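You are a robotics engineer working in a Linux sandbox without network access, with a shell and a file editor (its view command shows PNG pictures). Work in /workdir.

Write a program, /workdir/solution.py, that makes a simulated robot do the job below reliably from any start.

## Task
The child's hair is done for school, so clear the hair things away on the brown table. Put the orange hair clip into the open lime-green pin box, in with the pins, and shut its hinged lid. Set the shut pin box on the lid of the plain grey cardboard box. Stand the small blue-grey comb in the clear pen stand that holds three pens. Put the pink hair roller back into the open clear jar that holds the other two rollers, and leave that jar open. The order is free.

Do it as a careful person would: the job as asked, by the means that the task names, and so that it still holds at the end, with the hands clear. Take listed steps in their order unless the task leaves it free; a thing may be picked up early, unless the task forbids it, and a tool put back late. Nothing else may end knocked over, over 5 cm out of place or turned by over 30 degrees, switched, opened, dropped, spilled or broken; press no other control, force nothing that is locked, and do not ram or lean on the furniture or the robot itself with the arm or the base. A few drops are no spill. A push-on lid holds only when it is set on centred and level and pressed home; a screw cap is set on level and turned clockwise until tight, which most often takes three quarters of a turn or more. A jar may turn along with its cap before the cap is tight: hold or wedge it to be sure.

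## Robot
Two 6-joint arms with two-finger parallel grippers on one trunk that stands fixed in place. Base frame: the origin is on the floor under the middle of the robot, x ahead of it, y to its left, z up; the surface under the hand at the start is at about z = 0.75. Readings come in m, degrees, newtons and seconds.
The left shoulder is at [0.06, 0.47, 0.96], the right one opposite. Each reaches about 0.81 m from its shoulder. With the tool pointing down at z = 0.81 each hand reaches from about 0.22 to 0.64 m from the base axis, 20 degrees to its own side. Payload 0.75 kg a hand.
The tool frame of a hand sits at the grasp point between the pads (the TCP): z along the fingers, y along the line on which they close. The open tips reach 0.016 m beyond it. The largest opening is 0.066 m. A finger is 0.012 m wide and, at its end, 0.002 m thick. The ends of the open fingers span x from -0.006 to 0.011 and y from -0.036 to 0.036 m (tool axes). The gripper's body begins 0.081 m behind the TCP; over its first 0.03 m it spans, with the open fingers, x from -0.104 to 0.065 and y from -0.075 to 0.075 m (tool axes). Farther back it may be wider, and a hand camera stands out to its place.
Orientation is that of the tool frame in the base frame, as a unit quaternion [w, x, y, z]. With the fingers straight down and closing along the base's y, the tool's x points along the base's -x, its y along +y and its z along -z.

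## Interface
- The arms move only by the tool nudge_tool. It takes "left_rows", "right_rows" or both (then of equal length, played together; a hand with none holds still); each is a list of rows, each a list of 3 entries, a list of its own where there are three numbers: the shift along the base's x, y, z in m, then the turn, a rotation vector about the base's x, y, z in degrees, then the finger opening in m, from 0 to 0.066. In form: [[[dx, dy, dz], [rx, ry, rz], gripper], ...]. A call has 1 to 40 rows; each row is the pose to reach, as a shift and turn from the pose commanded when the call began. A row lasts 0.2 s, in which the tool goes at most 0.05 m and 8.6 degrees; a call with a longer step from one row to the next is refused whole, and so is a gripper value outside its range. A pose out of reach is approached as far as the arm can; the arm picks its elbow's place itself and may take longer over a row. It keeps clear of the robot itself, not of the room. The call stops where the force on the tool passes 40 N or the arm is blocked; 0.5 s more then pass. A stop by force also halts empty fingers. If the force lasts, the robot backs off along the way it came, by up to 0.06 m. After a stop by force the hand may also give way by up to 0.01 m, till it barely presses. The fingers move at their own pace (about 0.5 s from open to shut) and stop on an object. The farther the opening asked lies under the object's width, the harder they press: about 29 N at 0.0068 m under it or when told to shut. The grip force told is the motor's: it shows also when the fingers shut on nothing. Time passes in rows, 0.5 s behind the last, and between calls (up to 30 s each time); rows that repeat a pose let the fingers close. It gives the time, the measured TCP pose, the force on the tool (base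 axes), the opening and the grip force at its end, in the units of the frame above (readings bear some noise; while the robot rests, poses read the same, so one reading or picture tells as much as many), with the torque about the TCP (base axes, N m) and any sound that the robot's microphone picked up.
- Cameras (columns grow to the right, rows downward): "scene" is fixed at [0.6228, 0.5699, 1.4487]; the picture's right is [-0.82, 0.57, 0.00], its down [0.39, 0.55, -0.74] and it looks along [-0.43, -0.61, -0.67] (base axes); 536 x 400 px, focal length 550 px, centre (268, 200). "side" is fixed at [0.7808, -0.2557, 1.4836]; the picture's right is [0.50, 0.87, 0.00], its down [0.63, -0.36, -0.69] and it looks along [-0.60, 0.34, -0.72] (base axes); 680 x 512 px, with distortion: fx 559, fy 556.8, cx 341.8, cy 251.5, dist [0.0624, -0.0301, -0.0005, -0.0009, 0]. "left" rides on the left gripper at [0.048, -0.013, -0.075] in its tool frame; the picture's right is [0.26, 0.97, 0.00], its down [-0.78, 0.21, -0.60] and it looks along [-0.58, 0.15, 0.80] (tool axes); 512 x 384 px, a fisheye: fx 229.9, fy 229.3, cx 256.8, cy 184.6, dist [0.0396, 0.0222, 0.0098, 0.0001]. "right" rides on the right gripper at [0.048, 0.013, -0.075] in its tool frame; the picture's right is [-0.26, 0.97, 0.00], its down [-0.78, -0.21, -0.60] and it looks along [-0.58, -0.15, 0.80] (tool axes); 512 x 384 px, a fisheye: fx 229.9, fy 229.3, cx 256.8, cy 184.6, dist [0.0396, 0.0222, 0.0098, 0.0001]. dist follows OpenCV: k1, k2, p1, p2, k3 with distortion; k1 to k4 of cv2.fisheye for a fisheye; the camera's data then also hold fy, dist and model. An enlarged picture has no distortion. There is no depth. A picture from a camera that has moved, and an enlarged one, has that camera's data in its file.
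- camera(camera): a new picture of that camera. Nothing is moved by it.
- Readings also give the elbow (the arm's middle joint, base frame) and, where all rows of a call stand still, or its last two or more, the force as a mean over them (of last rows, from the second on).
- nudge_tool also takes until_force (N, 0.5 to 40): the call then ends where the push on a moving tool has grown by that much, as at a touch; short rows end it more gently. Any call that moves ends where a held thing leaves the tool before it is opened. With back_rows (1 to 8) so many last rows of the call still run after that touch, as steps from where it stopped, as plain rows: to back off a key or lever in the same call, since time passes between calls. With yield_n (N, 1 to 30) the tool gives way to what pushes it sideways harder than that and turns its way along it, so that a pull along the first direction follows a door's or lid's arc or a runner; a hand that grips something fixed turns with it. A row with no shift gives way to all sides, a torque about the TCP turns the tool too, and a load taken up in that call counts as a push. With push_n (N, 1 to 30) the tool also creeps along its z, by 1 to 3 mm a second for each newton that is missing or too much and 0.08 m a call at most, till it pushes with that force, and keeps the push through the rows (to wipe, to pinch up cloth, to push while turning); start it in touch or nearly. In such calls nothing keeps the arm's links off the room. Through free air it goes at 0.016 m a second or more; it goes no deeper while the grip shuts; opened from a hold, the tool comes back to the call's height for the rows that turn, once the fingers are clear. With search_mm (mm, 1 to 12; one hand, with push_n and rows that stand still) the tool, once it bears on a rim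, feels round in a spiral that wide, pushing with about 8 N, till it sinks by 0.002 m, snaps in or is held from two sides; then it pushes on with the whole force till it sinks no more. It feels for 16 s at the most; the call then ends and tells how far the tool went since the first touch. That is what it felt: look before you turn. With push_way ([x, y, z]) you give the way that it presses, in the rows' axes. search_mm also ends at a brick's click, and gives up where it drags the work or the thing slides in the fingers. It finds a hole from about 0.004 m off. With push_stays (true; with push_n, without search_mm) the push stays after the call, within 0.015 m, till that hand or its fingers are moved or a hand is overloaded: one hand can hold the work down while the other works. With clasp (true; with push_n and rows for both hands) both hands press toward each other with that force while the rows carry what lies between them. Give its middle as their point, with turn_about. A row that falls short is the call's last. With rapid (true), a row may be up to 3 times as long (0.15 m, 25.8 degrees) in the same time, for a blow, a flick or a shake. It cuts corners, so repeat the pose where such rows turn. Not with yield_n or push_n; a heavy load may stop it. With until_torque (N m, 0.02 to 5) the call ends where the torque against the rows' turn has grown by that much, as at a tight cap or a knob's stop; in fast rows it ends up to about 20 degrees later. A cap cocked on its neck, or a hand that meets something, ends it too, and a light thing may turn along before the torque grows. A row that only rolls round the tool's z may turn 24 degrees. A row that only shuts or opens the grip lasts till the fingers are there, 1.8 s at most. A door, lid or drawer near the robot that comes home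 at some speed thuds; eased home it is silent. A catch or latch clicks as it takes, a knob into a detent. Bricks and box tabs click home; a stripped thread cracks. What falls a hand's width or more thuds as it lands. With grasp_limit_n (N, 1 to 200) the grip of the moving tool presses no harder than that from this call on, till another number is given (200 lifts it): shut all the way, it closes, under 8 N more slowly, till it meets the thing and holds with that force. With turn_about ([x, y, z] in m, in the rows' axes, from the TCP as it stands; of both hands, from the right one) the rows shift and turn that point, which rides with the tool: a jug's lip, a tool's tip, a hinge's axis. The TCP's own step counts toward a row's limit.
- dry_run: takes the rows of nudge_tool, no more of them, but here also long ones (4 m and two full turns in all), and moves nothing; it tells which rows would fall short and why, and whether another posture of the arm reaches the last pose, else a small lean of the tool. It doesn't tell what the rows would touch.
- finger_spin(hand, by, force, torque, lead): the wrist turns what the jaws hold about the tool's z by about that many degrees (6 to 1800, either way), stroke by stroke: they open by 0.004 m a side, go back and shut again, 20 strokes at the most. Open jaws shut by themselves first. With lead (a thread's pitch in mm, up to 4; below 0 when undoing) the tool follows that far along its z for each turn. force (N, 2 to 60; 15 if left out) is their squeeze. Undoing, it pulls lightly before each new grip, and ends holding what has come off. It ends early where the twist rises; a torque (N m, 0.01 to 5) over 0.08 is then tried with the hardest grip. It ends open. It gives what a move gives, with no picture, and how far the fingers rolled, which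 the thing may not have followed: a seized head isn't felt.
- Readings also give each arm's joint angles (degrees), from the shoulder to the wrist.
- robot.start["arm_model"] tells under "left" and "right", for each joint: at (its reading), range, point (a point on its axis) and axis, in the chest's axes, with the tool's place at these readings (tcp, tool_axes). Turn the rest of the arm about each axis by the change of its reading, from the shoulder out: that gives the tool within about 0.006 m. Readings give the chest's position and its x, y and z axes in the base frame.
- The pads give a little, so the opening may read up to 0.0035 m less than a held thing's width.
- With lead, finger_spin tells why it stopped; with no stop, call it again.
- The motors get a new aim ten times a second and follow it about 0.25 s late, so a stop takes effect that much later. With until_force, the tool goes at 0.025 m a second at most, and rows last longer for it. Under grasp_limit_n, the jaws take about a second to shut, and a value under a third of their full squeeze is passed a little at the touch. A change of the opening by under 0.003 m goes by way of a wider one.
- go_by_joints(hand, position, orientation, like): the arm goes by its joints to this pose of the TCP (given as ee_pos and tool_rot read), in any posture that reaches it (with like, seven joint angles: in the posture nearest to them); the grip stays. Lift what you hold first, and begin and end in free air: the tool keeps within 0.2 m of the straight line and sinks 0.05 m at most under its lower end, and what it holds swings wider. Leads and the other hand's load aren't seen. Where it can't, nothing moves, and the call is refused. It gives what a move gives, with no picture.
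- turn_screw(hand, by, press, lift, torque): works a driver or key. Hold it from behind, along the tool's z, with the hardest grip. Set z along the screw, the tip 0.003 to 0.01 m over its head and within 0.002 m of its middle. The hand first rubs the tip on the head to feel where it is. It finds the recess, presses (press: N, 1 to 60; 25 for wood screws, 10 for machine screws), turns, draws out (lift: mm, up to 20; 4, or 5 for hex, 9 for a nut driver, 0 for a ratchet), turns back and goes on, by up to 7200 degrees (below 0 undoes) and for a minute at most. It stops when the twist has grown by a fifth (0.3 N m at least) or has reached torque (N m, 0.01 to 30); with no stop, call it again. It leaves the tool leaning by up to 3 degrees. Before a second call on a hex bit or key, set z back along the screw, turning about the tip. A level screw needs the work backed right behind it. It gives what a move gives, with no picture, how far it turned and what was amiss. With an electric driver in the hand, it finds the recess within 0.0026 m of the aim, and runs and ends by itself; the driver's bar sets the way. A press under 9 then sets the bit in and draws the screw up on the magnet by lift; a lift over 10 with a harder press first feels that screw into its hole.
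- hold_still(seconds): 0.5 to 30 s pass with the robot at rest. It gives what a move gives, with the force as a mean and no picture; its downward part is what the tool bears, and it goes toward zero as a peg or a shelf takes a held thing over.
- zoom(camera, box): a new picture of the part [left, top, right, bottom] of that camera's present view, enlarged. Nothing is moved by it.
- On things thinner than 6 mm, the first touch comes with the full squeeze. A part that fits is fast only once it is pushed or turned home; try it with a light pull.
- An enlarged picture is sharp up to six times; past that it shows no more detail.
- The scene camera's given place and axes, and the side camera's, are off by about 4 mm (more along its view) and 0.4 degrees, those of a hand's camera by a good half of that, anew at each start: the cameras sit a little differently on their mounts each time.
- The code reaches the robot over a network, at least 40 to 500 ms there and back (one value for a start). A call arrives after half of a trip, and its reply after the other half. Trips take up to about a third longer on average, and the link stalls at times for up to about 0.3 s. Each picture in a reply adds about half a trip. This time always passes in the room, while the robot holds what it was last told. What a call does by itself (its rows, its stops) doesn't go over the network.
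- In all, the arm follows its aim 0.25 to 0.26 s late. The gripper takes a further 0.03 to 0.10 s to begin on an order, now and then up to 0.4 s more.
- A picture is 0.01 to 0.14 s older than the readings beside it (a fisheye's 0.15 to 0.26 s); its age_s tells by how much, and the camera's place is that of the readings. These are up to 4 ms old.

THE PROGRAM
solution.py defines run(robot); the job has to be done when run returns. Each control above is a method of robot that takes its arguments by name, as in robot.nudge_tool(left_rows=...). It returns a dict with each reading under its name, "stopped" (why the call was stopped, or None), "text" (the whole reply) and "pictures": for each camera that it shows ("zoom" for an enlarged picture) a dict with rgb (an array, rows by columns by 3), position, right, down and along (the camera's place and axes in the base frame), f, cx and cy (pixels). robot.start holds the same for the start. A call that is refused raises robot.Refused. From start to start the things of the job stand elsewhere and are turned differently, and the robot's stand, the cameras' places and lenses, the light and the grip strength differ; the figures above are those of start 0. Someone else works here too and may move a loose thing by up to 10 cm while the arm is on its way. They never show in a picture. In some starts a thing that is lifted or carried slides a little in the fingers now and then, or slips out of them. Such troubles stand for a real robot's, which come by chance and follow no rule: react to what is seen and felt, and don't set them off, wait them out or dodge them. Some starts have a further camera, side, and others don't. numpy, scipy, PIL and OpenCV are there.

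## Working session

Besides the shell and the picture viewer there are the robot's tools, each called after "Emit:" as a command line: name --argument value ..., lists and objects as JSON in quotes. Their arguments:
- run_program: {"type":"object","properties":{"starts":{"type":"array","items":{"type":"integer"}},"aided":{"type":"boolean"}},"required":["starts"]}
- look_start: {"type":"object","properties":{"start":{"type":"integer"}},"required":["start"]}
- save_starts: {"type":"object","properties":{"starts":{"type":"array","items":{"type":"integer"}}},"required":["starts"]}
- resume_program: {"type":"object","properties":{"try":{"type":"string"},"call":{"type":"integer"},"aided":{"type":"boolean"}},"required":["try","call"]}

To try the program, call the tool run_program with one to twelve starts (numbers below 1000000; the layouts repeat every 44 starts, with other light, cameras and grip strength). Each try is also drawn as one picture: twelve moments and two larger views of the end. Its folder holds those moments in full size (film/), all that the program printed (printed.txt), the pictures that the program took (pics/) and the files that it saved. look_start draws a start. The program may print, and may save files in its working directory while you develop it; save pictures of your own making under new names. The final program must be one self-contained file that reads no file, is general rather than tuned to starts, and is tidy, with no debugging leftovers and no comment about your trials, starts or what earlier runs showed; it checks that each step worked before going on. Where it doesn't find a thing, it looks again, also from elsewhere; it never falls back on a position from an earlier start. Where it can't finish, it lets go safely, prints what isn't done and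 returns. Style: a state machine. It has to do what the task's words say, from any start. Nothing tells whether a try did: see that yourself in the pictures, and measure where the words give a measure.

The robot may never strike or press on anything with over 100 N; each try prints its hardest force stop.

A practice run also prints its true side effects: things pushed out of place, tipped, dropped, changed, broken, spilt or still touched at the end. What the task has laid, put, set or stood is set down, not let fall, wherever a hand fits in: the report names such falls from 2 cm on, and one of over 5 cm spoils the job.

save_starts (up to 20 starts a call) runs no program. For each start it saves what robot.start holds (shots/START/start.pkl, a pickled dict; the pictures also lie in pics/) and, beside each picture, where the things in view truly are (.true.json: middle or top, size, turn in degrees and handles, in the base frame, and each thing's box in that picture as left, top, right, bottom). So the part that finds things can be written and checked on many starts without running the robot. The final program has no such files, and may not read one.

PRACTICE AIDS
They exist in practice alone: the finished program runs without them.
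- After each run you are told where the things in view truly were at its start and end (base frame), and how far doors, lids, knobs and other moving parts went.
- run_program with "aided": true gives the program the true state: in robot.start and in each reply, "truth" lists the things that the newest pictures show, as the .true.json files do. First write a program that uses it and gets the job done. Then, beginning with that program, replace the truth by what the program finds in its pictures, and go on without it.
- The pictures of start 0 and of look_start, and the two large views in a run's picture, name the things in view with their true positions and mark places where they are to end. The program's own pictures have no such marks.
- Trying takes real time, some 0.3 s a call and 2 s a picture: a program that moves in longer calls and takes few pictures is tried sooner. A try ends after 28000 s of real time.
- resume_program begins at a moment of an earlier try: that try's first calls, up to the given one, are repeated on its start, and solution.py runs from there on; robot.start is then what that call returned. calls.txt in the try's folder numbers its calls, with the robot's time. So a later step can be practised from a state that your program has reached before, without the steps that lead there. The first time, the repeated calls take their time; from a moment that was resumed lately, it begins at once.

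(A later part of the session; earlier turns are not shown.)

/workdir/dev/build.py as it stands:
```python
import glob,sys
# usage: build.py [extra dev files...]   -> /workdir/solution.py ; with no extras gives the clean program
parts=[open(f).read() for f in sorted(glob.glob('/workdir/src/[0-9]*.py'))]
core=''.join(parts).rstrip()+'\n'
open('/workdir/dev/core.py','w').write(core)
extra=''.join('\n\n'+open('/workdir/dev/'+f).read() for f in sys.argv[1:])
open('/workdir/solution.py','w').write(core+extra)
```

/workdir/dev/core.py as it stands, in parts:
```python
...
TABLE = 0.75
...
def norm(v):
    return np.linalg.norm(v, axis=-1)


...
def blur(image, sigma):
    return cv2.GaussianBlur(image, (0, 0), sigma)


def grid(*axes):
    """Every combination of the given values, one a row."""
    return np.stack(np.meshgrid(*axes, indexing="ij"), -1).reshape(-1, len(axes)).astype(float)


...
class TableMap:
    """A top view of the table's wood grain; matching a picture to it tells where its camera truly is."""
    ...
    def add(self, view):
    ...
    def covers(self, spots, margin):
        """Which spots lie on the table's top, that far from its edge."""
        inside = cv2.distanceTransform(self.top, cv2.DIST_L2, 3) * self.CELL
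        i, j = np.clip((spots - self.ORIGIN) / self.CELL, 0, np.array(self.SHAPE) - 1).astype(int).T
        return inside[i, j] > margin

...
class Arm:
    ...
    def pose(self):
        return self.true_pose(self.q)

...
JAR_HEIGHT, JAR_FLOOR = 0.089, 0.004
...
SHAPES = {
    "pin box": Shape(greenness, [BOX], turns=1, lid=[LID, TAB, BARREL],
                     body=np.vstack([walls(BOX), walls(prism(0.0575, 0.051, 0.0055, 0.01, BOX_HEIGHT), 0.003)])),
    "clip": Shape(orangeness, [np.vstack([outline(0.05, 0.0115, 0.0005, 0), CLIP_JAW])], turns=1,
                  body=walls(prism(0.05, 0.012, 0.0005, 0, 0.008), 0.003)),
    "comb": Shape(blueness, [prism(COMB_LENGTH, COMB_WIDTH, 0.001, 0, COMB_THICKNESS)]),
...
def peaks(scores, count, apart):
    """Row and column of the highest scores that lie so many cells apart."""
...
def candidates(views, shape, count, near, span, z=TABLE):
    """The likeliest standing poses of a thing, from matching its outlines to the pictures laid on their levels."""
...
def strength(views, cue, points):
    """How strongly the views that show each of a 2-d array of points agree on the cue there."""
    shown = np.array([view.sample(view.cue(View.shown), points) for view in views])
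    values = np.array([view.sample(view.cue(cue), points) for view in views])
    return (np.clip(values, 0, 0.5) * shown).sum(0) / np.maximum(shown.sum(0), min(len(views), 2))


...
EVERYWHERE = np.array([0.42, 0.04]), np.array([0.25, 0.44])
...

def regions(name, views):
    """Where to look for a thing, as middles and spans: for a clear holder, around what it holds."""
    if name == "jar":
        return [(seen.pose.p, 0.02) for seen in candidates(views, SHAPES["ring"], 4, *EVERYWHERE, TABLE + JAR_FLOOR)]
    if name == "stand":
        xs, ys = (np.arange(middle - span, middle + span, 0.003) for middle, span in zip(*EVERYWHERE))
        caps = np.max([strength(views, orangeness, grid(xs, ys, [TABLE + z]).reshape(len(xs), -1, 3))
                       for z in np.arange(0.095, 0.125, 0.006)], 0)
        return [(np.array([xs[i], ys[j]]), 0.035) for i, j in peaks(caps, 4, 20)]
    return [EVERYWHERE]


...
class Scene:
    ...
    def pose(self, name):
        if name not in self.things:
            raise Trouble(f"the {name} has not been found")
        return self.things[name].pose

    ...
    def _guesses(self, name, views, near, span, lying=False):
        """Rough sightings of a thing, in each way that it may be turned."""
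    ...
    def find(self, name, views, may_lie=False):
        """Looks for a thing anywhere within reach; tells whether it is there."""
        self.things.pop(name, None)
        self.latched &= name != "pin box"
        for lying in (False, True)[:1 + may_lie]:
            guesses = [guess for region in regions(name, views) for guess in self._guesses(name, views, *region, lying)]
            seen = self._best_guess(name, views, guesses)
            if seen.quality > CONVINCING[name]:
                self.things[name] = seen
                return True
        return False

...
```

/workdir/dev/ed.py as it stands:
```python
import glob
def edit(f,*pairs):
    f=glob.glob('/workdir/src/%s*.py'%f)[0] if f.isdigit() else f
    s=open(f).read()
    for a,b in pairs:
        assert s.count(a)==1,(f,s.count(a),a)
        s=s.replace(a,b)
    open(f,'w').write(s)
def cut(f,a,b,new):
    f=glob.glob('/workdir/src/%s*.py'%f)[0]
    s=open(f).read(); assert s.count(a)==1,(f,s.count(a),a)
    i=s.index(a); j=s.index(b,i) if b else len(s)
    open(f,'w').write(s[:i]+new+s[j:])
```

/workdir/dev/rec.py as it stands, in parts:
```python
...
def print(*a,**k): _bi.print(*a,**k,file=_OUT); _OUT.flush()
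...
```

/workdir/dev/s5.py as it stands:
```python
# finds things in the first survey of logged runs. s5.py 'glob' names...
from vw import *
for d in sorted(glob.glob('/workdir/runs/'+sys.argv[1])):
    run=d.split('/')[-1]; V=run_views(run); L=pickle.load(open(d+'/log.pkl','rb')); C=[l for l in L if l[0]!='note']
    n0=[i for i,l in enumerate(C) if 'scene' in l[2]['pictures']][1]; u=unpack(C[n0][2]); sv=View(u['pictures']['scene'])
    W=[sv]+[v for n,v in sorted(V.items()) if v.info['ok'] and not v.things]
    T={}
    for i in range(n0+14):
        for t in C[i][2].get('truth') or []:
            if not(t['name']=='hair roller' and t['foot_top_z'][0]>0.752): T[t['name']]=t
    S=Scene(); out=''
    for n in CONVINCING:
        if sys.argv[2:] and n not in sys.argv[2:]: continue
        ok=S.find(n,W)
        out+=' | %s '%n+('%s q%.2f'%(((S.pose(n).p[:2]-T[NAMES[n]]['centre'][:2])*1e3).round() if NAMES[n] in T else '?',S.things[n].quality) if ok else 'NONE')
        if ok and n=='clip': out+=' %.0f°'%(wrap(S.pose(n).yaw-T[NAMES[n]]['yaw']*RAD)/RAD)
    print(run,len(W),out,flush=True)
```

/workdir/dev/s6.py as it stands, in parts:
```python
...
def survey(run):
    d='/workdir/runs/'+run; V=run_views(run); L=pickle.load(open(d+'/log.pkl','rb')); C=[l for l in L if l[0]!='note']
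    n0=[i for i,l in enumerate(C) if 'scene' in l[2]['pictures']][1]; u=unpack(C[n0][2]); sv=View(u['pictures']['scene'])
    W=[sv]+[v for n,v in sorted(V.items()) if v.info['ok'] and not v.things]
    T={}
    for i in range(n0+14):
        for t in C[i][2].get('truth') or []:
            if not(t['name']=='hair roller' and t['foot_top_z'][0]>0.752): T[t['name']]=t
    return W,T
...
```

```bash
cd /workdir; ls runs/*/log.pkl | tr '\n' ' ' | sed 's#runs/##g; s#/log.pkl##g'; echo; du -sh runs; df -h /workdir | tail -1; cat src/20_view.py
```

```text
006_start2 007_start2 010_start1 011_start1 012_start1 014_start0 015_start14 015_start20 015_start27 015_start3 015_start4 015_start5 015_start9 016_start0 017_start0 018_start0 019_start0 020_start0 021_start0 022_start0 023_start1 023_start3 023_start30 023_start4 025_start1 025_start13 025_start17 025_start19 025_start20 025_start24 025_start33 025_start35 026_start24 027_start24 028_start24 029_start24 030_start24 031_start1 031_start17 031_start18 031_start19 031_start24 031_start3 031_start30 031_start38 032_start10 032_start18 032_start22 032_start35 032_start38 032_start6 032_start7 032_start8 033_start10 033_start11 033_start12 033_start15 033_start16 033_start21 033_start22 033_start23 
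3.4G	runs
/dev/vda        252G  5.1G   77G   7% /
# ---------------------------------------------------------------- pictures

class View:
    """A picture with its lens and its camera's pose."""

    def __init__(self, picture):
        self.rgb = picture["rgb"]
        u, _, vt = np.linalg.svd(np.array([picture[k] for k in ("right", "down", "along")], float).T)
        self.pose = Pose(picture["position"], u @ vt)
        self.f = np.array([picture["f"], picture.get("fy", picture["f"])], float)
        self.c = np.array([picture["cx"], picture["cy"]], float) - 0.5
        self.lens = picture.get("model")
        self.k = np.array(picture.get("dist", ()), float)
        self.hidden = np.zeros(self.rgb.shape[:2], np.uint8)
        self.wood = None
        self.cues = {}

    def at(self, pose):
        view = copy.copy(self)
        view.pose = pose
        return view

    def pixels(self, X):
        """Pixels of points given in the camera's frame."""
        if self.lens == "fisheye":
            r = np.hypot(X[..., 0], X[..., 1]) + 1e-12
            t = np.minimum(np.arctan2(r, X[..., 2]), 1.6)
            u = X[..., :2] * (t * np.polyval(np.r_[self.k[::-1], 1], t * t) / r)[..., None]
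        else:
            u = X[..., :2] / np.maximum(X[..., 2:], 1e-4)
            if self.lens:
                k1, k2, p1, p2, k3 = self.k
                x, y = np.clip(u[..., 0], -1.2, 1.2), np.clip(u[..., 1], -1.2, 1.2)
                r2 = x * x + y * y
                g = 1 + r2 * (k1 + r2 * (k2 + r2 * k3))
                u = np.stack([x * g + 2 * p1 * x * y + p2 * (r2 + 2 * x * x),
                              y * g + p1 * (r2 + 2 * y * y) + 2 * p2 * x * y], -1)
        return u * self.f + self.c

    def project(self, points):
        return self.pixels((points - self.pose.p) @ self.pose.R)

    def sample(self, image, points):
        """The image's values where a 2-d array of world points is seen, zero outside it."""
        px = np.clip(self.project(points), -1e4, 1e4).astype(np.float32)
        return cv2.remap(image, px[..., 0], px[..., 1], cv2.INTER_LINEAR)

    def hide(self, points):
        """Marks the outline of these points as covered."""
        px = self.project(points[(points - self.pose.p) @ self.pose.R[:, 2] > 0.002])
        if len(px) > 2:
            cv2.fillConvexPoly(self.hidden, cv2.convexHull(np.int32(np.clip(px, -3000, 3000))), 1)
        self.cues.pop(View.shown, None)

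    def find_wood(self):
        """The table's typical colour in this picture, against which all colours are judged."""
        spots = grid(np.arange(0.25, 0.7, 0.006), np.arange(-0.3, 0.4, 0.006), [TABLE]).reshape(75, -1, 3)
        colours = self.sample(blur(self.rgb, 1) * (1 - self.hidden[..., None]), spots).reshape(-1, 3)
        colours = np.float32(colours[colours.min(1) > 25])
        self.wood = np.float32([125, 97, 82])
        if len(colours) > 50:
            by_redness = colours[np.argsort(colours[:, 0] / colours[:, 1])]
            self.wood = np.median(by_redness[int(0.55 * len(colours)):int(0.85 * len(colours))], 0)

    def relative(self, smooth=0.6):
        """Red, green and blue, each relative to the table's."""
        if self.wood is None:
            self.find_wood()
        return (blur(self.rgb.astype(np.float32), smooth) + 1) / self.wood

    def tones(self, smooth=0.6):
        """Log brightness, red over green and green over blue."""
        L = np.log(self.relative(smooth))
        return L.mean(-1), L[..., 0] - L[..., 1], L[..., 1] - L[..., 2]

    def shown(self):
        return 1 - cv2.dilate(self.hidden, np.ones((3, 3), np.uint8))

    def cue(self, function):
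        """A function of the whole picture, worked out once."""
        if function not in self.cues:
            self.cues[function] = np.float32(function(self))
        return self.cues[function]

    def bare(self):
        """Pixels that look like the bare table."""
        light, rg, gb = self.tones()
        return (light > -0.55) & (light < 0.45) & (rg > -0.16) & (rg < 0.22) & (np.abs(gb) < 0.15) & (self.hidden == 0)


class TableMap:
    """A top view of the table's wood grain; matching a picture to it tells where its camera truly is."""

    ORIGIN = np.array([0.1, -0.55])
    SHAPE = (850, 1200)
    CELL = 0.001

    def __init__(self):
        self.total = np.zeros(self.SHAPE, np.float32)
        self.weight = np.zeros(self.SHAPE, np.float32)
        self.grain = np.zeros(self.SHAPE, np.float32)
        self.top = np.zeros(self.SHAPE, np.uint8)
        self.random = np.random.default_rng(0)

    def _window(self, view):
        height = view.pose.p[2] - TABLE
        middle = view.pose.p[:2] + view.pose.R[:2, 2] * height
        reach = min(0.1 + 1.2 * height, 0.3 + 0.15 * height)
        low, high = (np.clip((middle + s * reach - self.ORIGIN) / self.CELL, lo, np.array(self.SHAPE) - 60 + lo)
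                     .astype(int) // 2 * 2 for s, lo in ((-1, 0), (1, 60)))
        return slice(low[0], high[0]), slice(low[1], high[1])

    @staticmethod
    def _texture(view):
        bare = cv2.erode(view.bare().astype(np.uint8), np.ones((3, 3), np.uint8), borderValue=0)
        grey = np.log(view.rgb.astype(np.float32) @ np.float32([0.4, 0.45, 0.15]) + 5)
        return np.dstack([grey, bare.astype(np.float32)])

    def _flatten(self, view, texture, window):
        """The picture's grain on the map's cells: band-passed, of even contrast, with its weight."""
        xs, ys = (self.ORIGIN[i] + self.CELL * np.arange(window[i].start, window[i].stop) for i in (0, 1))
        points = grid(xs, ys, [TABLE]).reshape(len(xs), len(ys), 3)
        grey, bare = view.sample(texture, points).transpose(2, 0, 1)
        footprint = ((points - view.pose.p) ** 2).sum(-1) / (view.pose.p[2] - TABLE) / view.f[0]
        mask = ((bare > 0.99) & (footprint < 0.004)).astype(np.float32)
        wide = blur(mask, 5)
        grain = blur(grey * mask, 1) / (blur(mask, 1) + 1e-4) - blur(grey * mask, 5) / (wide + 1e-4)
        mask *= wide > 0.5
        contrast = np.sqrt(blur(grain * grain * mask, 7.5) / (blur(mask, 7.5) + 1e-4) + 0.008 ** 2)
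        weight = (mask / (1 + (footprint / 0.0018) ** 2)).astype(np.float32)
        return (np.clip(grain / contrast, -3, 3) * mask).astype(np.float32), weight, points

    def add(self, view):
        grain, weight, points = self._flatten(view, self._texture(view), tuple(slice(0, n) for n in self.SHAPE))
        brown = view.sample(np.float32(view.bare() & (view.tones(1.5)[1] > -0.07)), points) > 0.9
        brown = cv2.morphologyEx(np.uint8(brown & (weight > 0)), cv2.MORPH_OPEN, np.ones((13, 13), np.uint8))
        _, labels, stats, _ = cv2.connectedComponentsWithStats(brown)
        if len(stats) < 2:
            return
        large = np.isin(labels, 1 + np.flatnonzero(stats[1:, 4] > 0.25 * stats[1:, 4].max()))
        top = cv2.fillConvexPoly(np.zeros(self.SHAPE, np.uint8), cv2.convexHull(cv2.findNonZero(np.uint8(large))), 1)
        cv2.fillConvexPoly(self.top, cv2.convexHull(cv2.findNonZero(self.top | top)), 1)
        weight *= cv2.erode(top, np.ones((7, 7), np.uint8))
        self.total += grain * weight
        self.weight += weight
        self.grain = self.total / (self.weight + 0.1)

    def covers(self, spots, margin):
        """Which spots lie on the table's top, that far from its edge."""
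        inside = cv2.distanceTransform(self.top, cv2.DIST_L2, 3) * self.CELL
        i, j = np.clip((spots - self.ORIGIN) / self.CELL, 0, np.array(self.SHAPE) - 1).astype(int).T
        return inside[i, j] > margin

    def _search(self, view, texture, spread):
        """The likeliest camera pose, from the match scores of many small patches."""
        window = self._window(view)
        grain, weight, points = (a[::2, ::2] for a in self._flatten(view, texture, window))
        half, far = 10, 28
        padded = np.pad(self.grain[::2, ::2], far + half)
        scores, centres = [], []
        for i in range(half, grain.shape[0] - half, half + 2):
            for j in range(half, grain.shape[1] - half, half + 2):
                patch = np.s_[i - half:i + half + 1, j - half:j + half + 1]
                if (weight[patch] > 0).mean() < 0.5:
                    continue
                a, b, size = window[0].start // 2 + i, window[1].start // 2 + j, 2 * (far + half) + 1
                score = cv2.matchTemplate(padded[a:a + size, b:b + size], grain[patch] * weight[patch], cv2.TM_CCORR)
                score[[0, -1]] = score[:, [0, -1]] = 0
                scores.append(cv2.resize(score, None, fx=2, fy=2, interpolation=cv2.INTER_CUBIC))
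                centres.append(points[i, j])
        if len(scores) < 8:
            return view.pose
        scores, centres = np.array(scores), np.float32(centres)
        rays = np.float32(centres - view.pose.p).T

        def rate(steps):
            d = np.float32(from_rotvec(steps[:, 3:])) @ rays
            eye = np.float32(view.pose.p + steps[:, :3])
            run = (TABLE - eye[:, 2:]) / np.minimum(d[:, 2], -1e-3)
            u, v = (np.clip((eye[:, k:k + 1] + d[:, k] * run - centres[:, k]) / self.CELL + 2 * far + 1,
                            0, 4 * far + 1).astype(np.int32) for k in (0, 1))
            return scores[np.arange(len(scores)), u, v].sum(1)

        tries = 6 if np.trace(spread[3:, 3:]) > (1.5 * RAD) ** 2 else 1
        steps = self.random.multivariate_normal(np.zeros(6), spread, (tries, 5000))
        rating, steps = np.concatenate([rate(s) for s in steps]), steps.reshape(-1, 6)
        height = view.pose.p[2] - TABLE
        for keep, kids, scale in ((50 * tries, 20, 1), (25 * tries, 30, 0.7), (10 * tries, 50, 0.4), (10, 100, 0.2)):
            steps = steps[np.argsort(-rating)[:keep]]
            noise = self.random.normal(size=(keep, kids, 6)) * [0.002, 0.002, 0.003, 0.012, 0.012, 0.012] * scale
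            noise[..., :2] += noise[..., [4, 3]] * [0.9 * height, -0.9 * height]
            noise[:, 0] = 0
            steps = steps[:, None] + noise
            rating = rate(steps.reshape(-1, 6)).reshape(keep, kids)
            steps, rating = steps[np.arange(keep), rating.argmax(1)], rating.max(1)
        return view.pose.nudged(steps[rating.argmax()])

    def _align(self, view, texture):
        """Dense alignment; gives the pose, its covariance and how well the grain agrees."""
        window = self._window(view)
        known, trust = self.grain[window], self.weight[window] / (self.weight[window] + 0.3)
        for _ in range(6):
            grain, weight, points = self._flatten(view, texture, window)
            agree = blur(grain * known, 8) / np.sqrt(blur(grain * grain, 8) * blur(known * known, 8) + 1e-3)
            both = cv2.erode((weight * trust > 0).astype(np.uint8), np.ones((3, 3), np.uint8))
            w = weight * trust * both * np.clip(agree, 0, 1) ** 2
            use = w > 0.01
            use[1::2] = False
            if use.sum() < 1000:
                return view.pose, None, 0.0
            d, w = points[use] - view.pose.p, w[use][:, None]

            def slopes(image):
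                gx, gy = (g[use] / self.CELL for g in np.gradient(image))
                g = np.stack([gx, gy, -(gx * d[:, 0] + gy * d[:, 1]) / d[:, 2]], -1)
                return np.hstack([g, np.cross(d, g)])

            A, B = slopes(known), slopes(grain)
            H = (A * w).T @ B
            H = (H + H.T) / 2
            if np.linalg.eigvalsh(H)[0] <= 0:
                return view.pose, None, 0.0
            step = np.linalg.solve(H, ((A + B) / 2 * w).T @ (grain - known)[use])
            view = view.at(view.pose.nudged(step))
            if norm(step[:3]) < 2e-4 and norm(step[3:]) < 1e-3:
                break
        w = weight * (trust > 0.2)
        match = (grain * known * w).sum() / np.sqrt((grain * grain * w).sum() * (known * known * w).sum() + 1e-9)
        return view.pose, 4 * np.linalg.inv(H), match

    def locate(self, view, spread):
        """The camera's true pose and its covariance, or None where the grain doesn't match."""
        texture = self._texture(view)
        best = (None, None, 0.45)
        for widen in (1.5, 2.5, 4):
            floor = np.diag([0.001 ** 2] * 3 + [(0.3 * RAD) ** 2] * 3)
            found = self._align(view.at(self._search(view, texture, widen * (spread + floor))), texture)
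            if found[2] > best[2]:
                best = found
            if best[2] > 0.6:
                break
        return None if best[0] is None else best[:2]
```

```bash
cd /workdir; cat src/80_job.py
```

```text
# ---------------------------------------------------------------- the job

# Each step with the step that must be done before it, and its words.
STEPS = {"roller": (None, "put the roller into the jar"), "comb": (None, "stand the comb in the pen stand"),
         "clip": (None, "put the clip into the pin box"), "lid": ("clip", "shut the pin box"),
         "pin box": ("lid", "set the pin box on the grey box")}

# Where the left hand looks over the table from, as x, y and heading, in turn for each survey; the right one mirrors it.
LOOKOUTS = ([(0.28, 0.08, -15), (0.51, 0.28, -90), (0.4, 0.24, -105)], [(0.4, 0.12, -45), (0.48, 0.2, -90), (0.28, 0.28, -105)])
PARKED = (0.28, 0.47, 0)
EASY, MOST_TRIES, MOST_TROUBLES = 8.0, 14, 12
# An open lid swings back by this factor, and no harm done, if a finger brushes it.
LID_GIVE = 1.08

# What is in the hand: the opening that holds it, the model that it is watched by, and where in the hand that fits.
Held = namedtuple("Held", "opening shape look")


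def lookout(arm, x, y, heading):
    side = np.sign(arm.shoulder[1])
    return Pose([x, side * y, 1.0], turn(2, side * heading * RAD) @ DOWNWARD)


class Job:
    """The state machine: each state is a method that gives the next state."""

    def __init__(self, robot):
        self.robot, self.scene = robot, Scene()
        self.arms = [Arm(robot, name) for name in ("left", "right")]
        self.done, self.tries = set(), Counter()
        self.step = self.name = self.holder = self.plan = self.held = None
        self.scene.table.add(self.fixed_view(robot.start["pictures"]["scene"]))

    # Looking.

    def picture(self, camera):
        return self.robot.camera(camera=camera)["pictures"][camera]

    def fixed_view(self, picture):
        view = View(picture)
        for arm in self.arms:
            arm.hide_in(view)
        self.hide_load(view)
        return view

    def hide_load(self, view):
        if self.held:
            view.hide(self.arm.pose.apply((self.load()[:, None] + grid(*[[-0.002, 0.002]] * 3)).reshape(-1, 3)))

    def look(self):
        view = View(self.picture(self.arm.name))
        view.located = self.arm.locate(view, self.scene.table)
        return view

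    def inspect(self, name):
        """Close views of a thing from two sides."""
        target, points = self.scene.pose(name).p * [1, 1, 0] + self.scene.body(name)[:, 2].max() * UP, self.scene.points()
        choices = {arm: [vantage(arm, target, 0.075, heading * RAD, points) for heading in (-60, 60)] for arm in self.arms}
        self.use(min(self.arms, key=lambda arm: sum(c for c, _ in choices[arm]) - 0.5 * (arm is self.arm)))
        views = []
        for cost, hand in sorted(choices[self.arm], key=lambda c: norm(self.arm.joints_for(c[1]) - self.arm.q)):
            if np.isfinite(cost):
                self.travel(hand)
                self.arm.open()
                views.append(self.look())
        if not views:
            raise Trouble(f"no hand can look at the {name}")
        return views

    def peek(self, name, view):
        """Steps aside to where the fingers and their load hide least of the thing, and looks from there."""
        arm, body = self.arm, self.scene.body(name)[None]
        shifts = grid(*[np.arange(-0.09, 0.1, 0.03)] * 2, [0.01, 0.04])
        hands = arm.pose.shifted(shifts)
        shown = np.array([view.at(hand @ arm.lens_pose()).sample(view.cue(View.shown), body).mean() for hand in hands])
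        joints = arm.joints_for(hands)
        able = (arm.slack(joints) > 0) & (clearance(hands, arm.opening, self.load(), self.obstacles()) > 0.015)
        if able.any():
            self.travel(hands[np.where(able, shown - 1.5 * norm(shifts) - 0.2 * strain(joints), -np.inf).argmax()])
        view = self.look()
        self.hide_load(view)
        return view

    def has_moved(self, name, view):
        """Finds a thing again in this view, with the scene camera's help if need be; tells whether it was moved."""
        before = self.scene.pose(name)
        if not (self.scene.follow(name, [view]) or self.scene.follow(name, [view, self.fixed_view(self.picture("scene"))])):
            raise Trouble(f"the {name} is no longer where it was")
        step = before.step_to(self.scene.pose(name))
        return norm(step[:3]) > 0.005 or norm(step[3:]) > 6 * RAD

    def sight_load(self, view, spread):
        """Where in the hand the picture shows the load, if it may have slid by so much between the pads."""
        hand = self.arm.pose
        thing = hand @ self.held.look
        modes = pivoting(thing, hand, [0.002, 0.0004, 0.002], [1, 4, 1]) * spread
        seen = fit([view], self.held.shape, thing, modes, self.scene.things[self.name].angle)
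        return seen._replace(pose=hand.inv() @ seen.pose)

    def check_hold(self, view):
        """Makes sure that the thing is still held, and tells whether it sits as it did; if not, notes how it sits now."""
        if abs(self.arm.opening - self.held.opening) > 0.004 or self.arm.opening < 0.001:
            raise Trouble(f"the {self.name} has slipped")
        steady, *slid = (self.sight_load(view, spread) for spread in (0.15, 1, 3))
        seen = best_of(slid)
        if seen.quality < max(1.3 * steady.quality, CONVINCING[self.name]):
            return True
        self.plan = self.plan._replace(grasp=self.plan.grasp @ self.held.look @ seen.pose.inv())
        self.held = self.held._replace(look=seen.pose)
        return False

    # Moving.

    def load(self):
        """Points on what the hand carries, in its frame."""
        if not self.held:
            return np.zeros((1, 3))
        return self.plan.grasp.inv().apply(SHAPES[self.name].body(self.scene.things[self.name].angle)[::3])

    def obstacles(self):
        return self.scene.points(self.name if self.held else None)

    def travel(self, hand):
        self.arm.follow(route(self.arm, hand, self.load(), self.obstacles(), (3.5 if self.held else 5.5) * RAD))

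    def park(self):
        if norm(self.arm.pose.p - lookout(self.arm, *PARKED).p) > 0.04:
            self.travel(lookout(self.arm, *PARKED))

    def use(self, arm):
        if arm is not self.arm:
            self.park()
            self.arm = arm

    def lower(self, hand, rise, until_touch=False):
        """Comes in along the rise in ever shorter moves, and backs out if something is in the way."""
        distance = (self.arm.pose.p - hand.p) @ unit(rise)
        for left in (0.08, 0.06, 0.04, 0.024, 0.012, 0.004, 0)[:-1 if until_touch else None]:
            if left < distance - 0.007:
                goal = hand.shifted(left * unit(rise))
                self.arm.move(goal, 0.006)
                if (self.arm.pose.p - goal.p) @ unit(rise) > 0.008:
                    self.arm.move(hand.shifted(rise))
                    raise Trouble("something is in the hand's way")
        if until_touch and not self.arm.touch_down(hand.shifted(0.004 * UP), 0.022):
            raise Trouble("nothing is felt under the hand")
        if not until_touch and self.arm.pose.p[2] > hand.p[2] + 0.0025:
            self.arm.move(hand, touching=True)

    def pass_rim(self):
        """Takes the roller past the jar's rim nearer the middle, and only then over to its spot."""
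        inwards = 0.6 * (self.scene.pose("jar").p - self.plan.place.p) * [1, 1, 0]
        self.arm.move(self.above_place().shifted(inwards))
        self.arm.move(self.above_place().shifted(inwards - 0.028 * UP), 0.006)
        self.arm.move(self.above_place().shifted(-0.035 * UP), 0.004, within=0.0015)

    def let_go(self, play, rise):
        """Stops pressing, opens the fingers by the play and draws back along the rise."""
        self.arm.move(self.arm.pose, touching=True)
        pose = self.arm.pose @ self.plan.grasp.inv()
        if not self.holder:
            pose = standing(*pose.apply(SHAPES[self.name].solids[0]).mean(0)[:2], self.plan.place.yaw)
        self.scene.things[self.name] = self.scene.things[self.name]._replace(pose=pose)
        width, self.held = self.held.opening, None
        self.arm.grip(width + 0.001 + play)
        self.arm.move(self.arm.pose.shifted(0.5 * rise), 0.004)
        self.arm.move(self.arm.pose.shifted(0.6 * rise))

    # Planning.

    def places(self, name):
        pose, points = self.scene.pose(HOLDERS[name]), self.scene.points(name)
        if name == "roller":
            return places_in_jar(pose, points)
        if name == "comb":
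            return places_in_stand(pose, points)
        if name == "clip":
            return places_in_box(pose, self.scene.pose(name), points)
        return places_on_grey_box(pose)

    def stopovers(self, name, arms, hands, costs):
        """Places on the table that these hand poses reach, the cheaper the easier it is to go on from there."""
        poses, own = self.scene.free_spots(name)
        own = own + 2 * norm(poses.p - self.scene.pose(name).p)
        onward, points = grasps_of(name, Sighting(standing(0, 0), 0.0, 1.0)), self.scene.points(name)
        placing = [placing_costs(arm, onward, self.places(name), points).min(1) for arm in self.arms]
        ahead = cost_by_pose(self.arms, onward.hands, onward.costs + np.array(placing), poses)
        best = np.argsort(own + np.minimum(ahead, 20) + cost_by_pose(arms, hands, costs, poses))[:24]
        ahead = [min((picking_costs(arm, onward, poses[i], points) + cost).min() for arm, cost in zip(self.arms, placing))
                 for i in best]
        if self.scene.could_spill(name):
            ahead = np.add(ahead, [self.plan_lid(poses[i]).cost + self.hindrance(poses[i]) for i in best])
        turns = ROLLER_TURNS if name == "roller" else Pose()[None]
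        return varied(poses[best].shifted(0.0005 * UP), own[best] + np.minimum(ahead, 100), RISE, 0.009, turns)

    def plan_carrying(self, name, direct=True):
        """The best way to carry a thing: straight to its holder, or else to the table first; also gives that holder."""
        pose, others = self.scene.pose(name), self.scene.points(name)
        grasps, around = grasps_of(name, self.scene.things[name]), np.vstack([others, self.scene.body(name, LID_GIVE)])
        terms = around, others, self.scene.could_spill(name)
        plan = best_plan(self.arms, grasps, pose, self.places(name), *terms) if direct else NO_PLAN
        if plan.cost > EASY:
            picking = [picking_costs(arm, grasps, pose, around) for arm in self.arms]
            stop = best_plan(self.arms, grasps, pose, self.stopovers(name, self.arms, grasps.hands, picking), *terms)
            if stop.cost + 3 < min(plan.cost, 100):
                return stop._replace(cost=stop.cost + 3), None
        return plan, HOLDERS[name]

    def plan_lid(self, pose):
        return plan_shutting(self.arms, self.scene.things["pin box"]._replace(pose=pose), self.scene.points("pin box", "clip"))

    def least_picking_cost(self, name, seen, points):
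        return min(picking_costs(arm, grasps_of(name, seen), seen.pose, points).min() for arm in self.arms)

    def hindrance(self, box):
        """How much harder the clip is to take with the open pin box at this pose."""
        if "clip" not in self.scene.things:
            return 0.0
        others = self.scene.points("pin box", "clip")
        crowded = np.vstack([others, box.apply(SHAPES["pin box"].body(self.scene.things["pin box"].angle))])
        free, hindered = (min(self.least_picking_cost("clip", self.scene.things["clip"], p), 100) for p in (others, crowded))
        return hindered - free

    def plan_step(self, step):
        """Gives the thing to handle next for this step, the plan, and the holder that it goes to."""
        if step in ("roller", "comb", "pin box"):
            return step, *self.plan_carrying(step)
        box, others = self.scene.pose("pin box"), self.scene.points("pin box", "clip", "roller")
        shutting = self.plan_lid(box)
        choice = ("pin box", shutting, None) if step == "lid" else ("clip", *self.plan_carrying("clip"))
        hardest = max(choice[1].cost, shutting.cost, self.least_picking_cost("pin box", Sighting(box, 0.0, 1.0), others))
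        if hardest < (np.inf if self.tries[step] else EASY) or self.tries["open box"] > 2:
            return choice
        nearer = ("pin box", *self.plan_carrying("pin box", direct=False))
        return nearer if nearer[1].cost < hardest + 2 else choice

    def plan_placing(self):
        """Chooses the place anew for the grip as it is, on the table if the holder is out of reach; gives the play there."""
        arm, grasp, hands = self.arm, self.plan.grasp, self.plan.grasp[None]
        grasps = Grasps(hands, np.zeros(1), None, np.array([self.held.opening + 0.001]))
        while True:
            places = self.places(self.name) if self.holder else self.stopovers(self.name, [arm], hands, [np.zeros(1)])
            joints = arm.joints_for(places.poses @ grasp)
            swing = np.abs(joints - arm.joints_for(self.plan.place @ grasp)).max(-1)
            costs = placing_costs(arm, grasps, places, self.obstacles())[0] + np.minimum(swing, 1.5)
            if self.scene.could_spill(self.name):
                costs += sway_cost(arm, arm.q, joints, grasp)
            if np.isfinite(costs).any():
                self.plan = self.plan._replace(place=places.poses[costs.argmin()], rise=places.rises[costs.argmin()])
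                return places.play
            if not self.holder:
                raise Trouble(f"there is no place to set the {self.name} down")
            self.holder = None

    def above_place(self):
        return (self.plan.place @ self.plan.grasp).shifted(self.plan.rise)

    # The states.

    def survey(self):
        """Looks over the whole table, from other places each time, and finds the things."""
        scene = self.scene
        self.tries["survey"] += 1
        for self.arm in sorted(self.arms, key=lambda arm: arm is not self.arm):
            self.park()
        views = [self.fixed_view(self.picture("scene"))]
        scene.table.add(views[0])
        for self.arm in self.arms[::-1]:
            self.arm.open()
            own = []
            for spot in LOOKOUTS[(self.tries["survey"] - 1) % len(LOOKOUTS)] + [PARKED]:
                self.travel(lookout(self.arm, *spot))
                own.append(self.look())
                if own[-1].located:
                    scene.table.add(own[-1])
                    views.append(own[-1])
            if self.tries["survey"] == 1:
                self.arm.find_fingertips(own)
            if not any(view.located for view in own):
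                raise Trouble(f"the {self.arm.name} hand's pictures don't match the table")
        for name in CONVINCING:
            if name not in self.done and not (name in scene.things and scene.follow(name, views)):
                scene.contents.pop(name, None)
                scene.find(name, views, may_lie=name == "roller" and (self.tries[name] > 0 or self.tries["survey"] > 2))
        if "pin box" in scene.things and scene.things["pin box"].angle > AJAR:
            self.done.discard("lid")
        scene.map_clutter(views)
        if "stand" in scene.things and "stand" not in scene.contents:
            scene.study_stand(views)
            close = self.inspect("stand")
            scene.follow("stand", views + close)
            scene.study_stand(views + close)
        if "jar" in scene.things and "roller" not in self.done and scene.study_jar(views) != 2:
            scene.study_jar(self.inspect("jar"))
        for name, holder in HOLDERS.items():
            if self.tries[name] and name not in self.done and holder in scene.things and not scene.is_apart(name):
                self.check_stowed(name)
        return self.choose

    def choose(self):
        """Takes the first open step that is easy, or else the least hard."""
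        steps = [step for step, (before, _) in STEPS.items()
                 if step not in self.done and before in self.done | {None} and self.tries[step] < MOST_TRIES]
        choices = []
        for step in steps:
            needed = {"pin box"} if step == "lid" else {step, HOLDERS[step]}
            if needed <= set(self.scene.things):
                choices.append((step, *self.plan_step(step)))
                if choices[-1][2].cost < 2 * EASY:
                    break
        choices = [choice for choice in choices if np.isfinite(choice[2].cost)]
        if not choices:
            if steps:
                raise Trouble("no way is seen to " + " or to ".join(STEPS[step][1] for step in steps))
            return self.finish
        self.step, self.name, self.plan, self.holder = min(choices, key=lambda choice: choice[2].cost)
        self.tries[self.step] += 1
        self.use(self.plan.arm)
        return self.shut if self.plan.grasp is None else self.pick

    def pick(self):
        """Comes down on the thing, looking twice on the way, and takes it."""
        arm, name, scene, plan = self.arm, self.name, self.scene, self.plan

        def hand():
            return scene.pose(name) @ plan.grasp

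        above = hand().shifted(RISE)
        hovers = above.shifted(np.array([-above.R[:, 2], UP, 0.5 * UP, 0 * UP]) * STAND_OFF)
        joints = arm.joints_for(hovers)
        able = ((arm.slack(joints) > 0) & (np.abs(joints - joints[-1]).max(-1) < 1)
                & (hand_gap(hovers, FULLY_OPEN, scene.points()) > 0.012))
        arm.grip(FULLY_OPEN if able.any() else plan.opening)
        self.travel(hovers[able.argmax() if able.any() else -1])
        if self.has_moved(name, self.look()):
            return self.choose
        arm.grip(plan.opening)
        arm.move(hand().shifted(RISE + 0.015 * UP))
        arm.move(hand().shifted(RISE), 0.006)
        if self.has_moved(name, self.look()):
            arm.follow(arm.raised(arm.q, 0.03))
            return self.choose
        self.lower(hand(), RISE, until_touch=scene.body(name)[:, 2].max() < TABLE + 0.01)
        if arm.pose.p[2] > hand().p[2] + 0.006:
            raise Trouble(f"the fingers don't get down to the {name}")
        arm.grip(0, FIRST_TOUCH)
        width = arm.grip(0)
        if not max(0.6 * plan.width - 0.002, 0.0008) < width < plan.width + 0.005:
            arm.grip(plan.opening)
            raise Trouble(f"the fingers did not close on the {name}")
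        view = self.look()
        seen = scene.refit(name, [view], scene.things[name], 0.6)
        if seen.quality > CONVINCING[name]:
            scene.things[name] = seen
        self.plan = self.plan._replace(grasp=scene.pose(name).inv() @ arm.pose)
        self.held = Held(width, shape_of(name, scene.pose(name)), self.plan.grasp.inv())
        self.held = self.held._replace(look=self.sight_load(view, 1).pose)
        self.tries["holding"] = 0
        self.tries["open box"] += scene.could_spill(name)
        arm.move(arm.pose.shifted(RISE), 0.006)
        return self.deliver

    def deliver(self):
        """Carries the thing above its place, looks until all is as planned, lowers it and lets go."""
        arm, scene, grasp, just_seen = self.arm, self.scene, self.plan.grasp, False
        self.check_hold(self.look())
        if not self.tries["holding"] and norm(self.plan.grasp.p - grasp.p) > 0.012:
            return self.set_down
        play = self.plan_placing()
        for _ in range(8):
            if norm(arm.pose.step_to(self.above_place()) * [1, 1, 1, 0.1, 0.1, 0.1]) > 0.02:
                self.travel(self.above_place().shifted(0.012 * UP))
            arm.move(self.above_place(), 0.006)
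            view = self.look()
            steady = self.check_hold(view)
            self.hide_load(view)
            if self.holder and not scene.confirm(self.holder, view) and not just_seen:
                view, steady = self.peek(self.holder, view), False
                just_seen = not self.has_moved(self.holder, view)
                if self.holder == "jar":
                    scene.study_jar([view])
            if self.holder or not steady:
                play = self.plan_placing()
            if steady and norm(arm.pose.step_to(self.above_place()) * [1, 1, 0.5, 0.05, 0.05, 0.05]) < 0.005:
                break
        else:
            raise Trouble(f"the {self.name} can't be lined up with its place")
        if self.holder == "jar":
            self.pass_rim()
        self.lower(self.plan.place @ self.plan.grasp, self.plan.rise, until_touch=self.holder in (None, "grey box"))
        self.let_go(play, self.plan.rise)
        return self.verify

    def shut(self):
        """Swings the lid over with the closed fingertips, so slowly that the box stays put, and presses it home."""
        arm = self.arm
        arm.open()
        self.travel(self.plan.place.shifted(2 * RISE))
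        if self.has_moved("pin box", self.look()):
            return self.choose
        box = self.scene.things["pin box"]
        sweep = Pose(box.pose.apply(lid_sweep(box.angle)), self.plan.place.R)
        arm.grip(0.002)
        self.lower(sweep[0], 2 * RISE)
        arm.clicked = False
        arm.follow(arm.joints_for(sweep[1:-4]))
        for depth in (-0.002, 0.003, 0.007, 0.012, 0.018):
            if not arm.clicked:
                arm.move(sweep[-1].shifted(-depth * UP), 0.003, touching=True)
        arm.move(sweep[-1].shifted(RISE))
        self.scene.things["pin box"] = box._replace(angle=0.0)
        return self.verify

    def check_stowed(self, name):
        views = self.inspect(HOLDERS[name])
        if name != "pin box":
            self.scene.follow(HOLDERS[name], views)
        if self.scene.is_stowed(name, views):
            self.done.add(name)
            self.scene.stow(name)
        elif name in ("roller", "comb"):
            self.scene.things.pop(name, None)
        return name in self.done

    def verify(self):
        """Looks whether the thing just handled is as it should be."""
        if self.holder:
            if not self.check_stowed(self.name):
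                raise Trouble(f"the {self.name} is not seen in its place")
        elif not self.scene.follow(self.name, self.inspect(self.name)):
            raise Trouble(f"the {self.name} is not where it was left")
        elif self.plan.grasp is None and self.scene.things["pin box"].angle < AJAR:
            self.scene.latched = self.arm.clicked or self.tries["lid"] > 2
            if self.scene.latched:
                self.scene.things["pin box"] = self.scene.things["pin box"]._replace(angle=0.0)
                self.done.add("lid")
        return self.choose

    def recover(self):
        """With a load, tries its holder once more and then the table; with none, starts again from a fresh look."""
        self.tries["trouble"] += 1
        if self.held and self.arm.grip(0) < max(0.4 * self.held.opening, 0.001):
            self.held = None
        if not self.held:
            self.arm.follow(self.arm.raised(self.arm.q, 0.04))
            return self.survey if self.tries["trouble"] < MOST_TROUBLES else self.finish
        self.tries["holding"] += 1
        self.held = self.held._replace(opening=self.arm.opening)
        if self.tries["holding"] > 1:
            self.holder = None
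        return self.deliver if self.tries["holding"] < 4 else self.set_down

    def set_down(self):
        """For a load that hangs by a thread or has nowhere to go: lowers it straight down until it rests on something."""
        try:
            self.arm.touch_down(self.arm.pose, self.arm.pose.p[2] - TABLE + 0.01)
        finally:
            self.let_go(0.009, RISE)
        return self.survey

    def finish(self):
        self.park()


def run(robot):
    job = Job(robot)
    state = job.survey
    while state and job.tries["trouble"] < 2 * MOST_TROUBLES:
        try:
            state = state()
        except (Trouble, robot.Refused) as trouble:
            print(f"Trouble: {trouble}")
            state = job.recover
    for step, (_, words) in STEPS.items():
        if step not in job.done:
            print(f"Not done: {words}")
```

```bash
cd /workdir/dev; cat > s7.py <<'E'
from s6 import *
import time
for d in sorted(glob.glob('/workdir/runs/'+sys.argv[1])):
    run=d.split('/')[-1]
    try: W,T=survey(run)
    except Exception as e: print(run,'skip',e); continue
    c=np.array(T['pen stand']['centre'])
    tm=TableMap()
    for v in W: tm.add(v)
    xs, ys = (np.arange(middle - span, middle + span, 0.003) for middle, span in zip(*EVERYWHERE))
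    L=[strength(W, orangeness, grid(xs, ys, [TABLE + z]).reshape(len(xs), -1, 3)) for z in np.arange(0.095, 0.125, 0.006)]
    on=tm.covers(grid(xs,ys),0.02).reshape(len(xs),-1)
    out=''
    for nm,caps in (('raw',np.max(L,0)*on),('blob',np.max([l-blur(l,5) for l in L],0)*on)):
        P=[(xs[i],ys[j],caps[i,j]) for i,j in peaks(caps,6,20)]
        k=[n for n,p in enumerate(P) if np.abs(np.array(p[:2])-c[:2]).max()<0.045]
        out+=' %s rank %s %s'%(nm,k[:1],np.round([p[2] for p in P[:4]],2))
    t=time.time(); C=candidates(W,SHAPES['stand'],6,*EVERYWHERE)
    out+=' direct %s %s %.1fs'%([n for n,s in enumerate(C) if norm(s.pose.p[:2]-c[:2])<0.012],np.round([s.quality for s in C[:4]],2),time.time()-t)
    print(run,out,flush=True)
E
export OMP_NUM_THREADS=1; (python3 s7.py '03[3]_*' > /tmp/a.txt; python3 s7.py '025_*' >>/tmp/a.txt) & python3 s7.py '03[12]_*' > /tmp/b.txt; wait; cat /tmp/a.txt /tmp/b.txt
```

```text
033_start10  raw rank [0] [0.41 0.3  0.25 0.25] blob rank [0] [0.38 0.24 0.19 0.18] direct [1] [0.25 0.21 0.16 0.16] 0.3s
033_start11  raw rank [0] [0.32 0.29 0.25 0.25] blob rank [0] [0.28 0.21 0.19 0.16] direct [] [0.23 0.19 0.17 0.15] 0.3s
033_start12  raw rank [1] [0.39 0.36 0.34 0.33] blob rank [0] [0.32 0.22 0.2  0.17] direct [2] [0.19 0.18 0.17 0.16] 0.4s
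033_start15  raw rank [] [0.33 0.29 0.25 0.25] blob rank [4] [0.23 0.2  0.2  0.19] direct [1] [0.23 0.19 0.17 0.15] 0.4s
033_start16  raw rank [0] [0.39 0.26 0.26 0.25] blob rank [0] [0.34 0.21 0.2  0.17] direct [2] [0.24 0.23 0.2  0.16] 0.4s
033_start21  raw rank [1] [0.31 0.31 0.27 0.25] blob rank [0] [0.28 0.28 0.22 0.22] direct [0] [0.21 0.19 0.19 0.16] 0.4s
033_start22  raw rank [0] [0.38 0.36 0.35 0.25] blob rank [0] [0.34 0.23 0.19 0.18] direct [1] [0.21 0.2  0.19 0.16] 0.4s
033_start23  raw rank [0] [0.42 0.33 0.25 0.22] blob rank [0] [0.38 0.22 0.16 0.16] direct [2] [0.17 0.17 0.15 0.15] 0.4s
025_start1  raw rank [0] [0.41 0.35 0.28 0.27] blob rank [0] [0.37 0.29 0.24 0.23] direct [] [0.18 0.17 0.16 0.13] 0.3s
025_start13  raw rank [0] [0.49 0.37 0.35 0.29] blob rank [0] [0.45 0.24 0.22 0.21] direct [0] [0.2  0.2  0.19 0.17] 0.3s
025_start17  raw rank [1] [0.4  0.34 0.32 0.29] blob rank [0] [0.32 0.23 0.23 0.23] direct [0] [0.23 0.22 0.21 0.2 ] 0.3s
025_start19  raw rank [0] [0.43 0.26 0.25 0.25] blob rank [0] [0.37 0.24 0.24 0.2 ] direct [0] [0.22 0.21 0.19 0.19] 0.3s
025_start20  raw rank [0] [0.37 0.3  0.25 0.25] blob rank [0] [0.32 0.25 0.22 0.19] direct [0] [0.21 0.2  0.18 0.16] 0.3s
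025_start24  raw rank [0] [0.42 0.28 0.26 0.25] blob rank [0] [0.36 0.23 0.22 0.2 ] direct [] [0.2  0.2  0.19 0.18] 0.3s
025_start33  raw rank [0] [0.47 0.35 0.31 0.28] blob rank [0] [0.42 0.21 0.19 0.18] direct [] [0.26 0.22 0.2  0.16] 0.3s
025_start35  raw rank [0] [0.42 0.37 0.32 0.25] blob rank [0] [0.38 0.31 0.24 0.19] direct [0] [0.22 0.22 0.21 0.18] 0.3s
031_start1  raw rank [0] [0.4  0.32 0.28 0.25] blob rank [0] [0.36 0.25 0.24 0.23] direct [] [0.17 0.16 0.16 0.12] 0.3s
031_start17  raw rank [1] [0.4  0.35 0.33 0.3 ] blob rank [0] [0.33 0.24 0.23 0.23] direct [0] [0.23 0.21 0.21 0.2 ] 0.3s
031_start18  raw rank [0] [0.41 0.36 0.32 0.29] blob rank [0] [0.36 0.27 0.24 0.2 ] direct [1] [0.19 0.19 0.19 0.15] 0.3s
031_start19  raw rank [0] [0.42 0.27 0.25 0.25] blob rank [0] [0.36 0.24 0.24 0.2 ] direct [0] [0.22 0.2  0.19 0.19] 0.3s
031_start24  raw rank [0] [0.41 0.29 0.26 0.25] blob rank [0] [0.35 0.23 0.21 0.2 ] direct [] [0.2  0.19 0.19 0.18] 0.3s
031_start3  raw rank [0] [0.46 0.38 0.33 0.3 ] blob rank [0] [0.42 0.22 0.21 0.19] direct [0] [0.2  0.18 0.15 0.15] 0.3s
031_start30  raw rank [0] [0.44 0.36 0.31 0.27] blob rank [0] [0.4  0.29 0.22 0.18] direct [0] [0.23 0.21 0.21 0.17] 0.3s
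031_start38  raw rank [0] [0.45 0.39 0.28 0.25] blob rank [0] [0.4  0.23 0.22 0.21] direct [1] [0.22 0.22 0.18 0.17] 0.3s
032_start10  raw rank [1] [0.41 0.31 0.25 0.25] blob rank [1] [0.36 0.28 0.23 0.22] direct [0] [0.23 0.23 0.19 0.14] 0.3s
032_start18  raw rank [0] [0.39 0.35 0.32 0.3 ] blob rank [0] [0.35 0.27 0.23 0.2 ] direct [1] [0.19 0.19 0.19 0.15] 0.3s
032_start22  raw rank [0] [0.38 0.36 0.3  0.29] blob rank [0] [0.35 0.28 0.26 0.25] direct [0] [0.22 0.18 0.17 0.15] 0.3s
032_start35  raw rank [0] [0.42 0.36 0.32 0.25] blob rank [0] [0.39 0.31 0.24 0.21] direct [0] [0.22 0.22 0.21 0.19] 0.3s
032_start38  raw rank [0] [0.43 0.37 0.29 0.25] blob rank [0] [0.39 0.23 0.23 0.22] direct [1] [0.22 0.22 0.18 0.16] 0.3s
032_start6  raw rank [0] [0.5  0.35 0.32 0.31] blob rank [0] [0.45 0.26 0.24 0.23] direct [0] [0.24 0.23 0.19 0.15] 0.3s
032_start7  raw rank [1] [0.41 0.41 0.37 0.29] blob rank [0] [0.37 0.25 0.23 0.23] direct [0] [0.23 0.19 0.19 0.18] 0.3s
032_start8  raw rank [1] [0.5  0.32 0.3  0.27] blob rank [1] [0.41 0.29 0.25 0.25] direct [0] [0.21 0.21 0.16 0.16] 0.3s
```

```bash
cd /workdir/dev; python3 - <<'E'
from ed import *
edit('70',('''def regions(name, views):
    """Where to look for a thing, as middles and spans: for a clear holder, around what it holds."""
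    if name == "jar":
        return [(seen.pose.p, 0.02) for seen in candidates(views, SHAPES["ring"], 4, *EVERYWHERE, TABLE + JAR_FLOOR)]
    if name == "stand":
        xs, ys = (np.arange(middle - span, middle + span, 0.003) for middle, span in zip(*EVERYWHERE))
        caps = np.max([strength(views, orangeness, grid(xs, ys, [TABLE + z]).reshape(len(xs), -1, 3))
                       for z in np.arange(0.095, 0.125, 0.006)], 0)
        return [(np.array([xs[i], ys[j]]), 0.035) for i, j in peaks(caps, 4, 20)]
    return [EVERYWHERE]
''','''def hints(name, views, table):
    """Where a clear holder may be, as middles and spans, going by the rollers or the orange pen cap in it."""
    if name == "jar":
        return [(seen.pose.p, 0.02) for seen in candidates(views, SHAPES["ring"], 4, *EVERYWHERE, TABLE + JAR_FLOOR)]
    if name != "stand":
        return []
    xs, ys = (np.arange(middle - span, middle + span, 0.003) for middle, span in zip(*EVERYWHERE))
    levels = [strength(views, orangeness, grid(xs, ys, [TABLE + z]).reshape(len(xs), -1, 3))
              for z in np.arange(0.095, 0.125, 0.006)]
    caps = np.max([level - blur(level, 5) for level in levels], 0) * table.covers(grid(xs, ys), 0.02).reshape(len(xs), -1)
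    return [(np.array([xs[i], ys[j]]), 0.035) for i, j in peaks(caps, 5, 20)]
'''),
('''        for lying in (False, True)[:1 + may_lie]:
            guesses = [guess for region in regions(name, views) for guess in self._guesses(name, views, *region, lying)]
''','''        regions = [EVERYWHERE] + hints(name, views, self.table)
        for lying in (False, True)[:1 + may_lie]:
            guesses = [guess for region in regions for guess in self._guesses(name, views, *region, lying)]
'''))
E
python3 build.py x_trace.py rec.py; cat s5.py | sed 's/    S=Scene(); out/    S=Scene(); [S.table.add(v) for v in W]; out/' > s5b.py; mv s5b.py s5.py; python3 vw.py 033_start10 103:0.1:clip:raw 107:0.1:clip:raw 103:0.1:clip 107:0.1:clip 215:0.1:clip:raw 219:0.1:clip:raw 228:0.1 231:0.1
```

```text
(no output)
```

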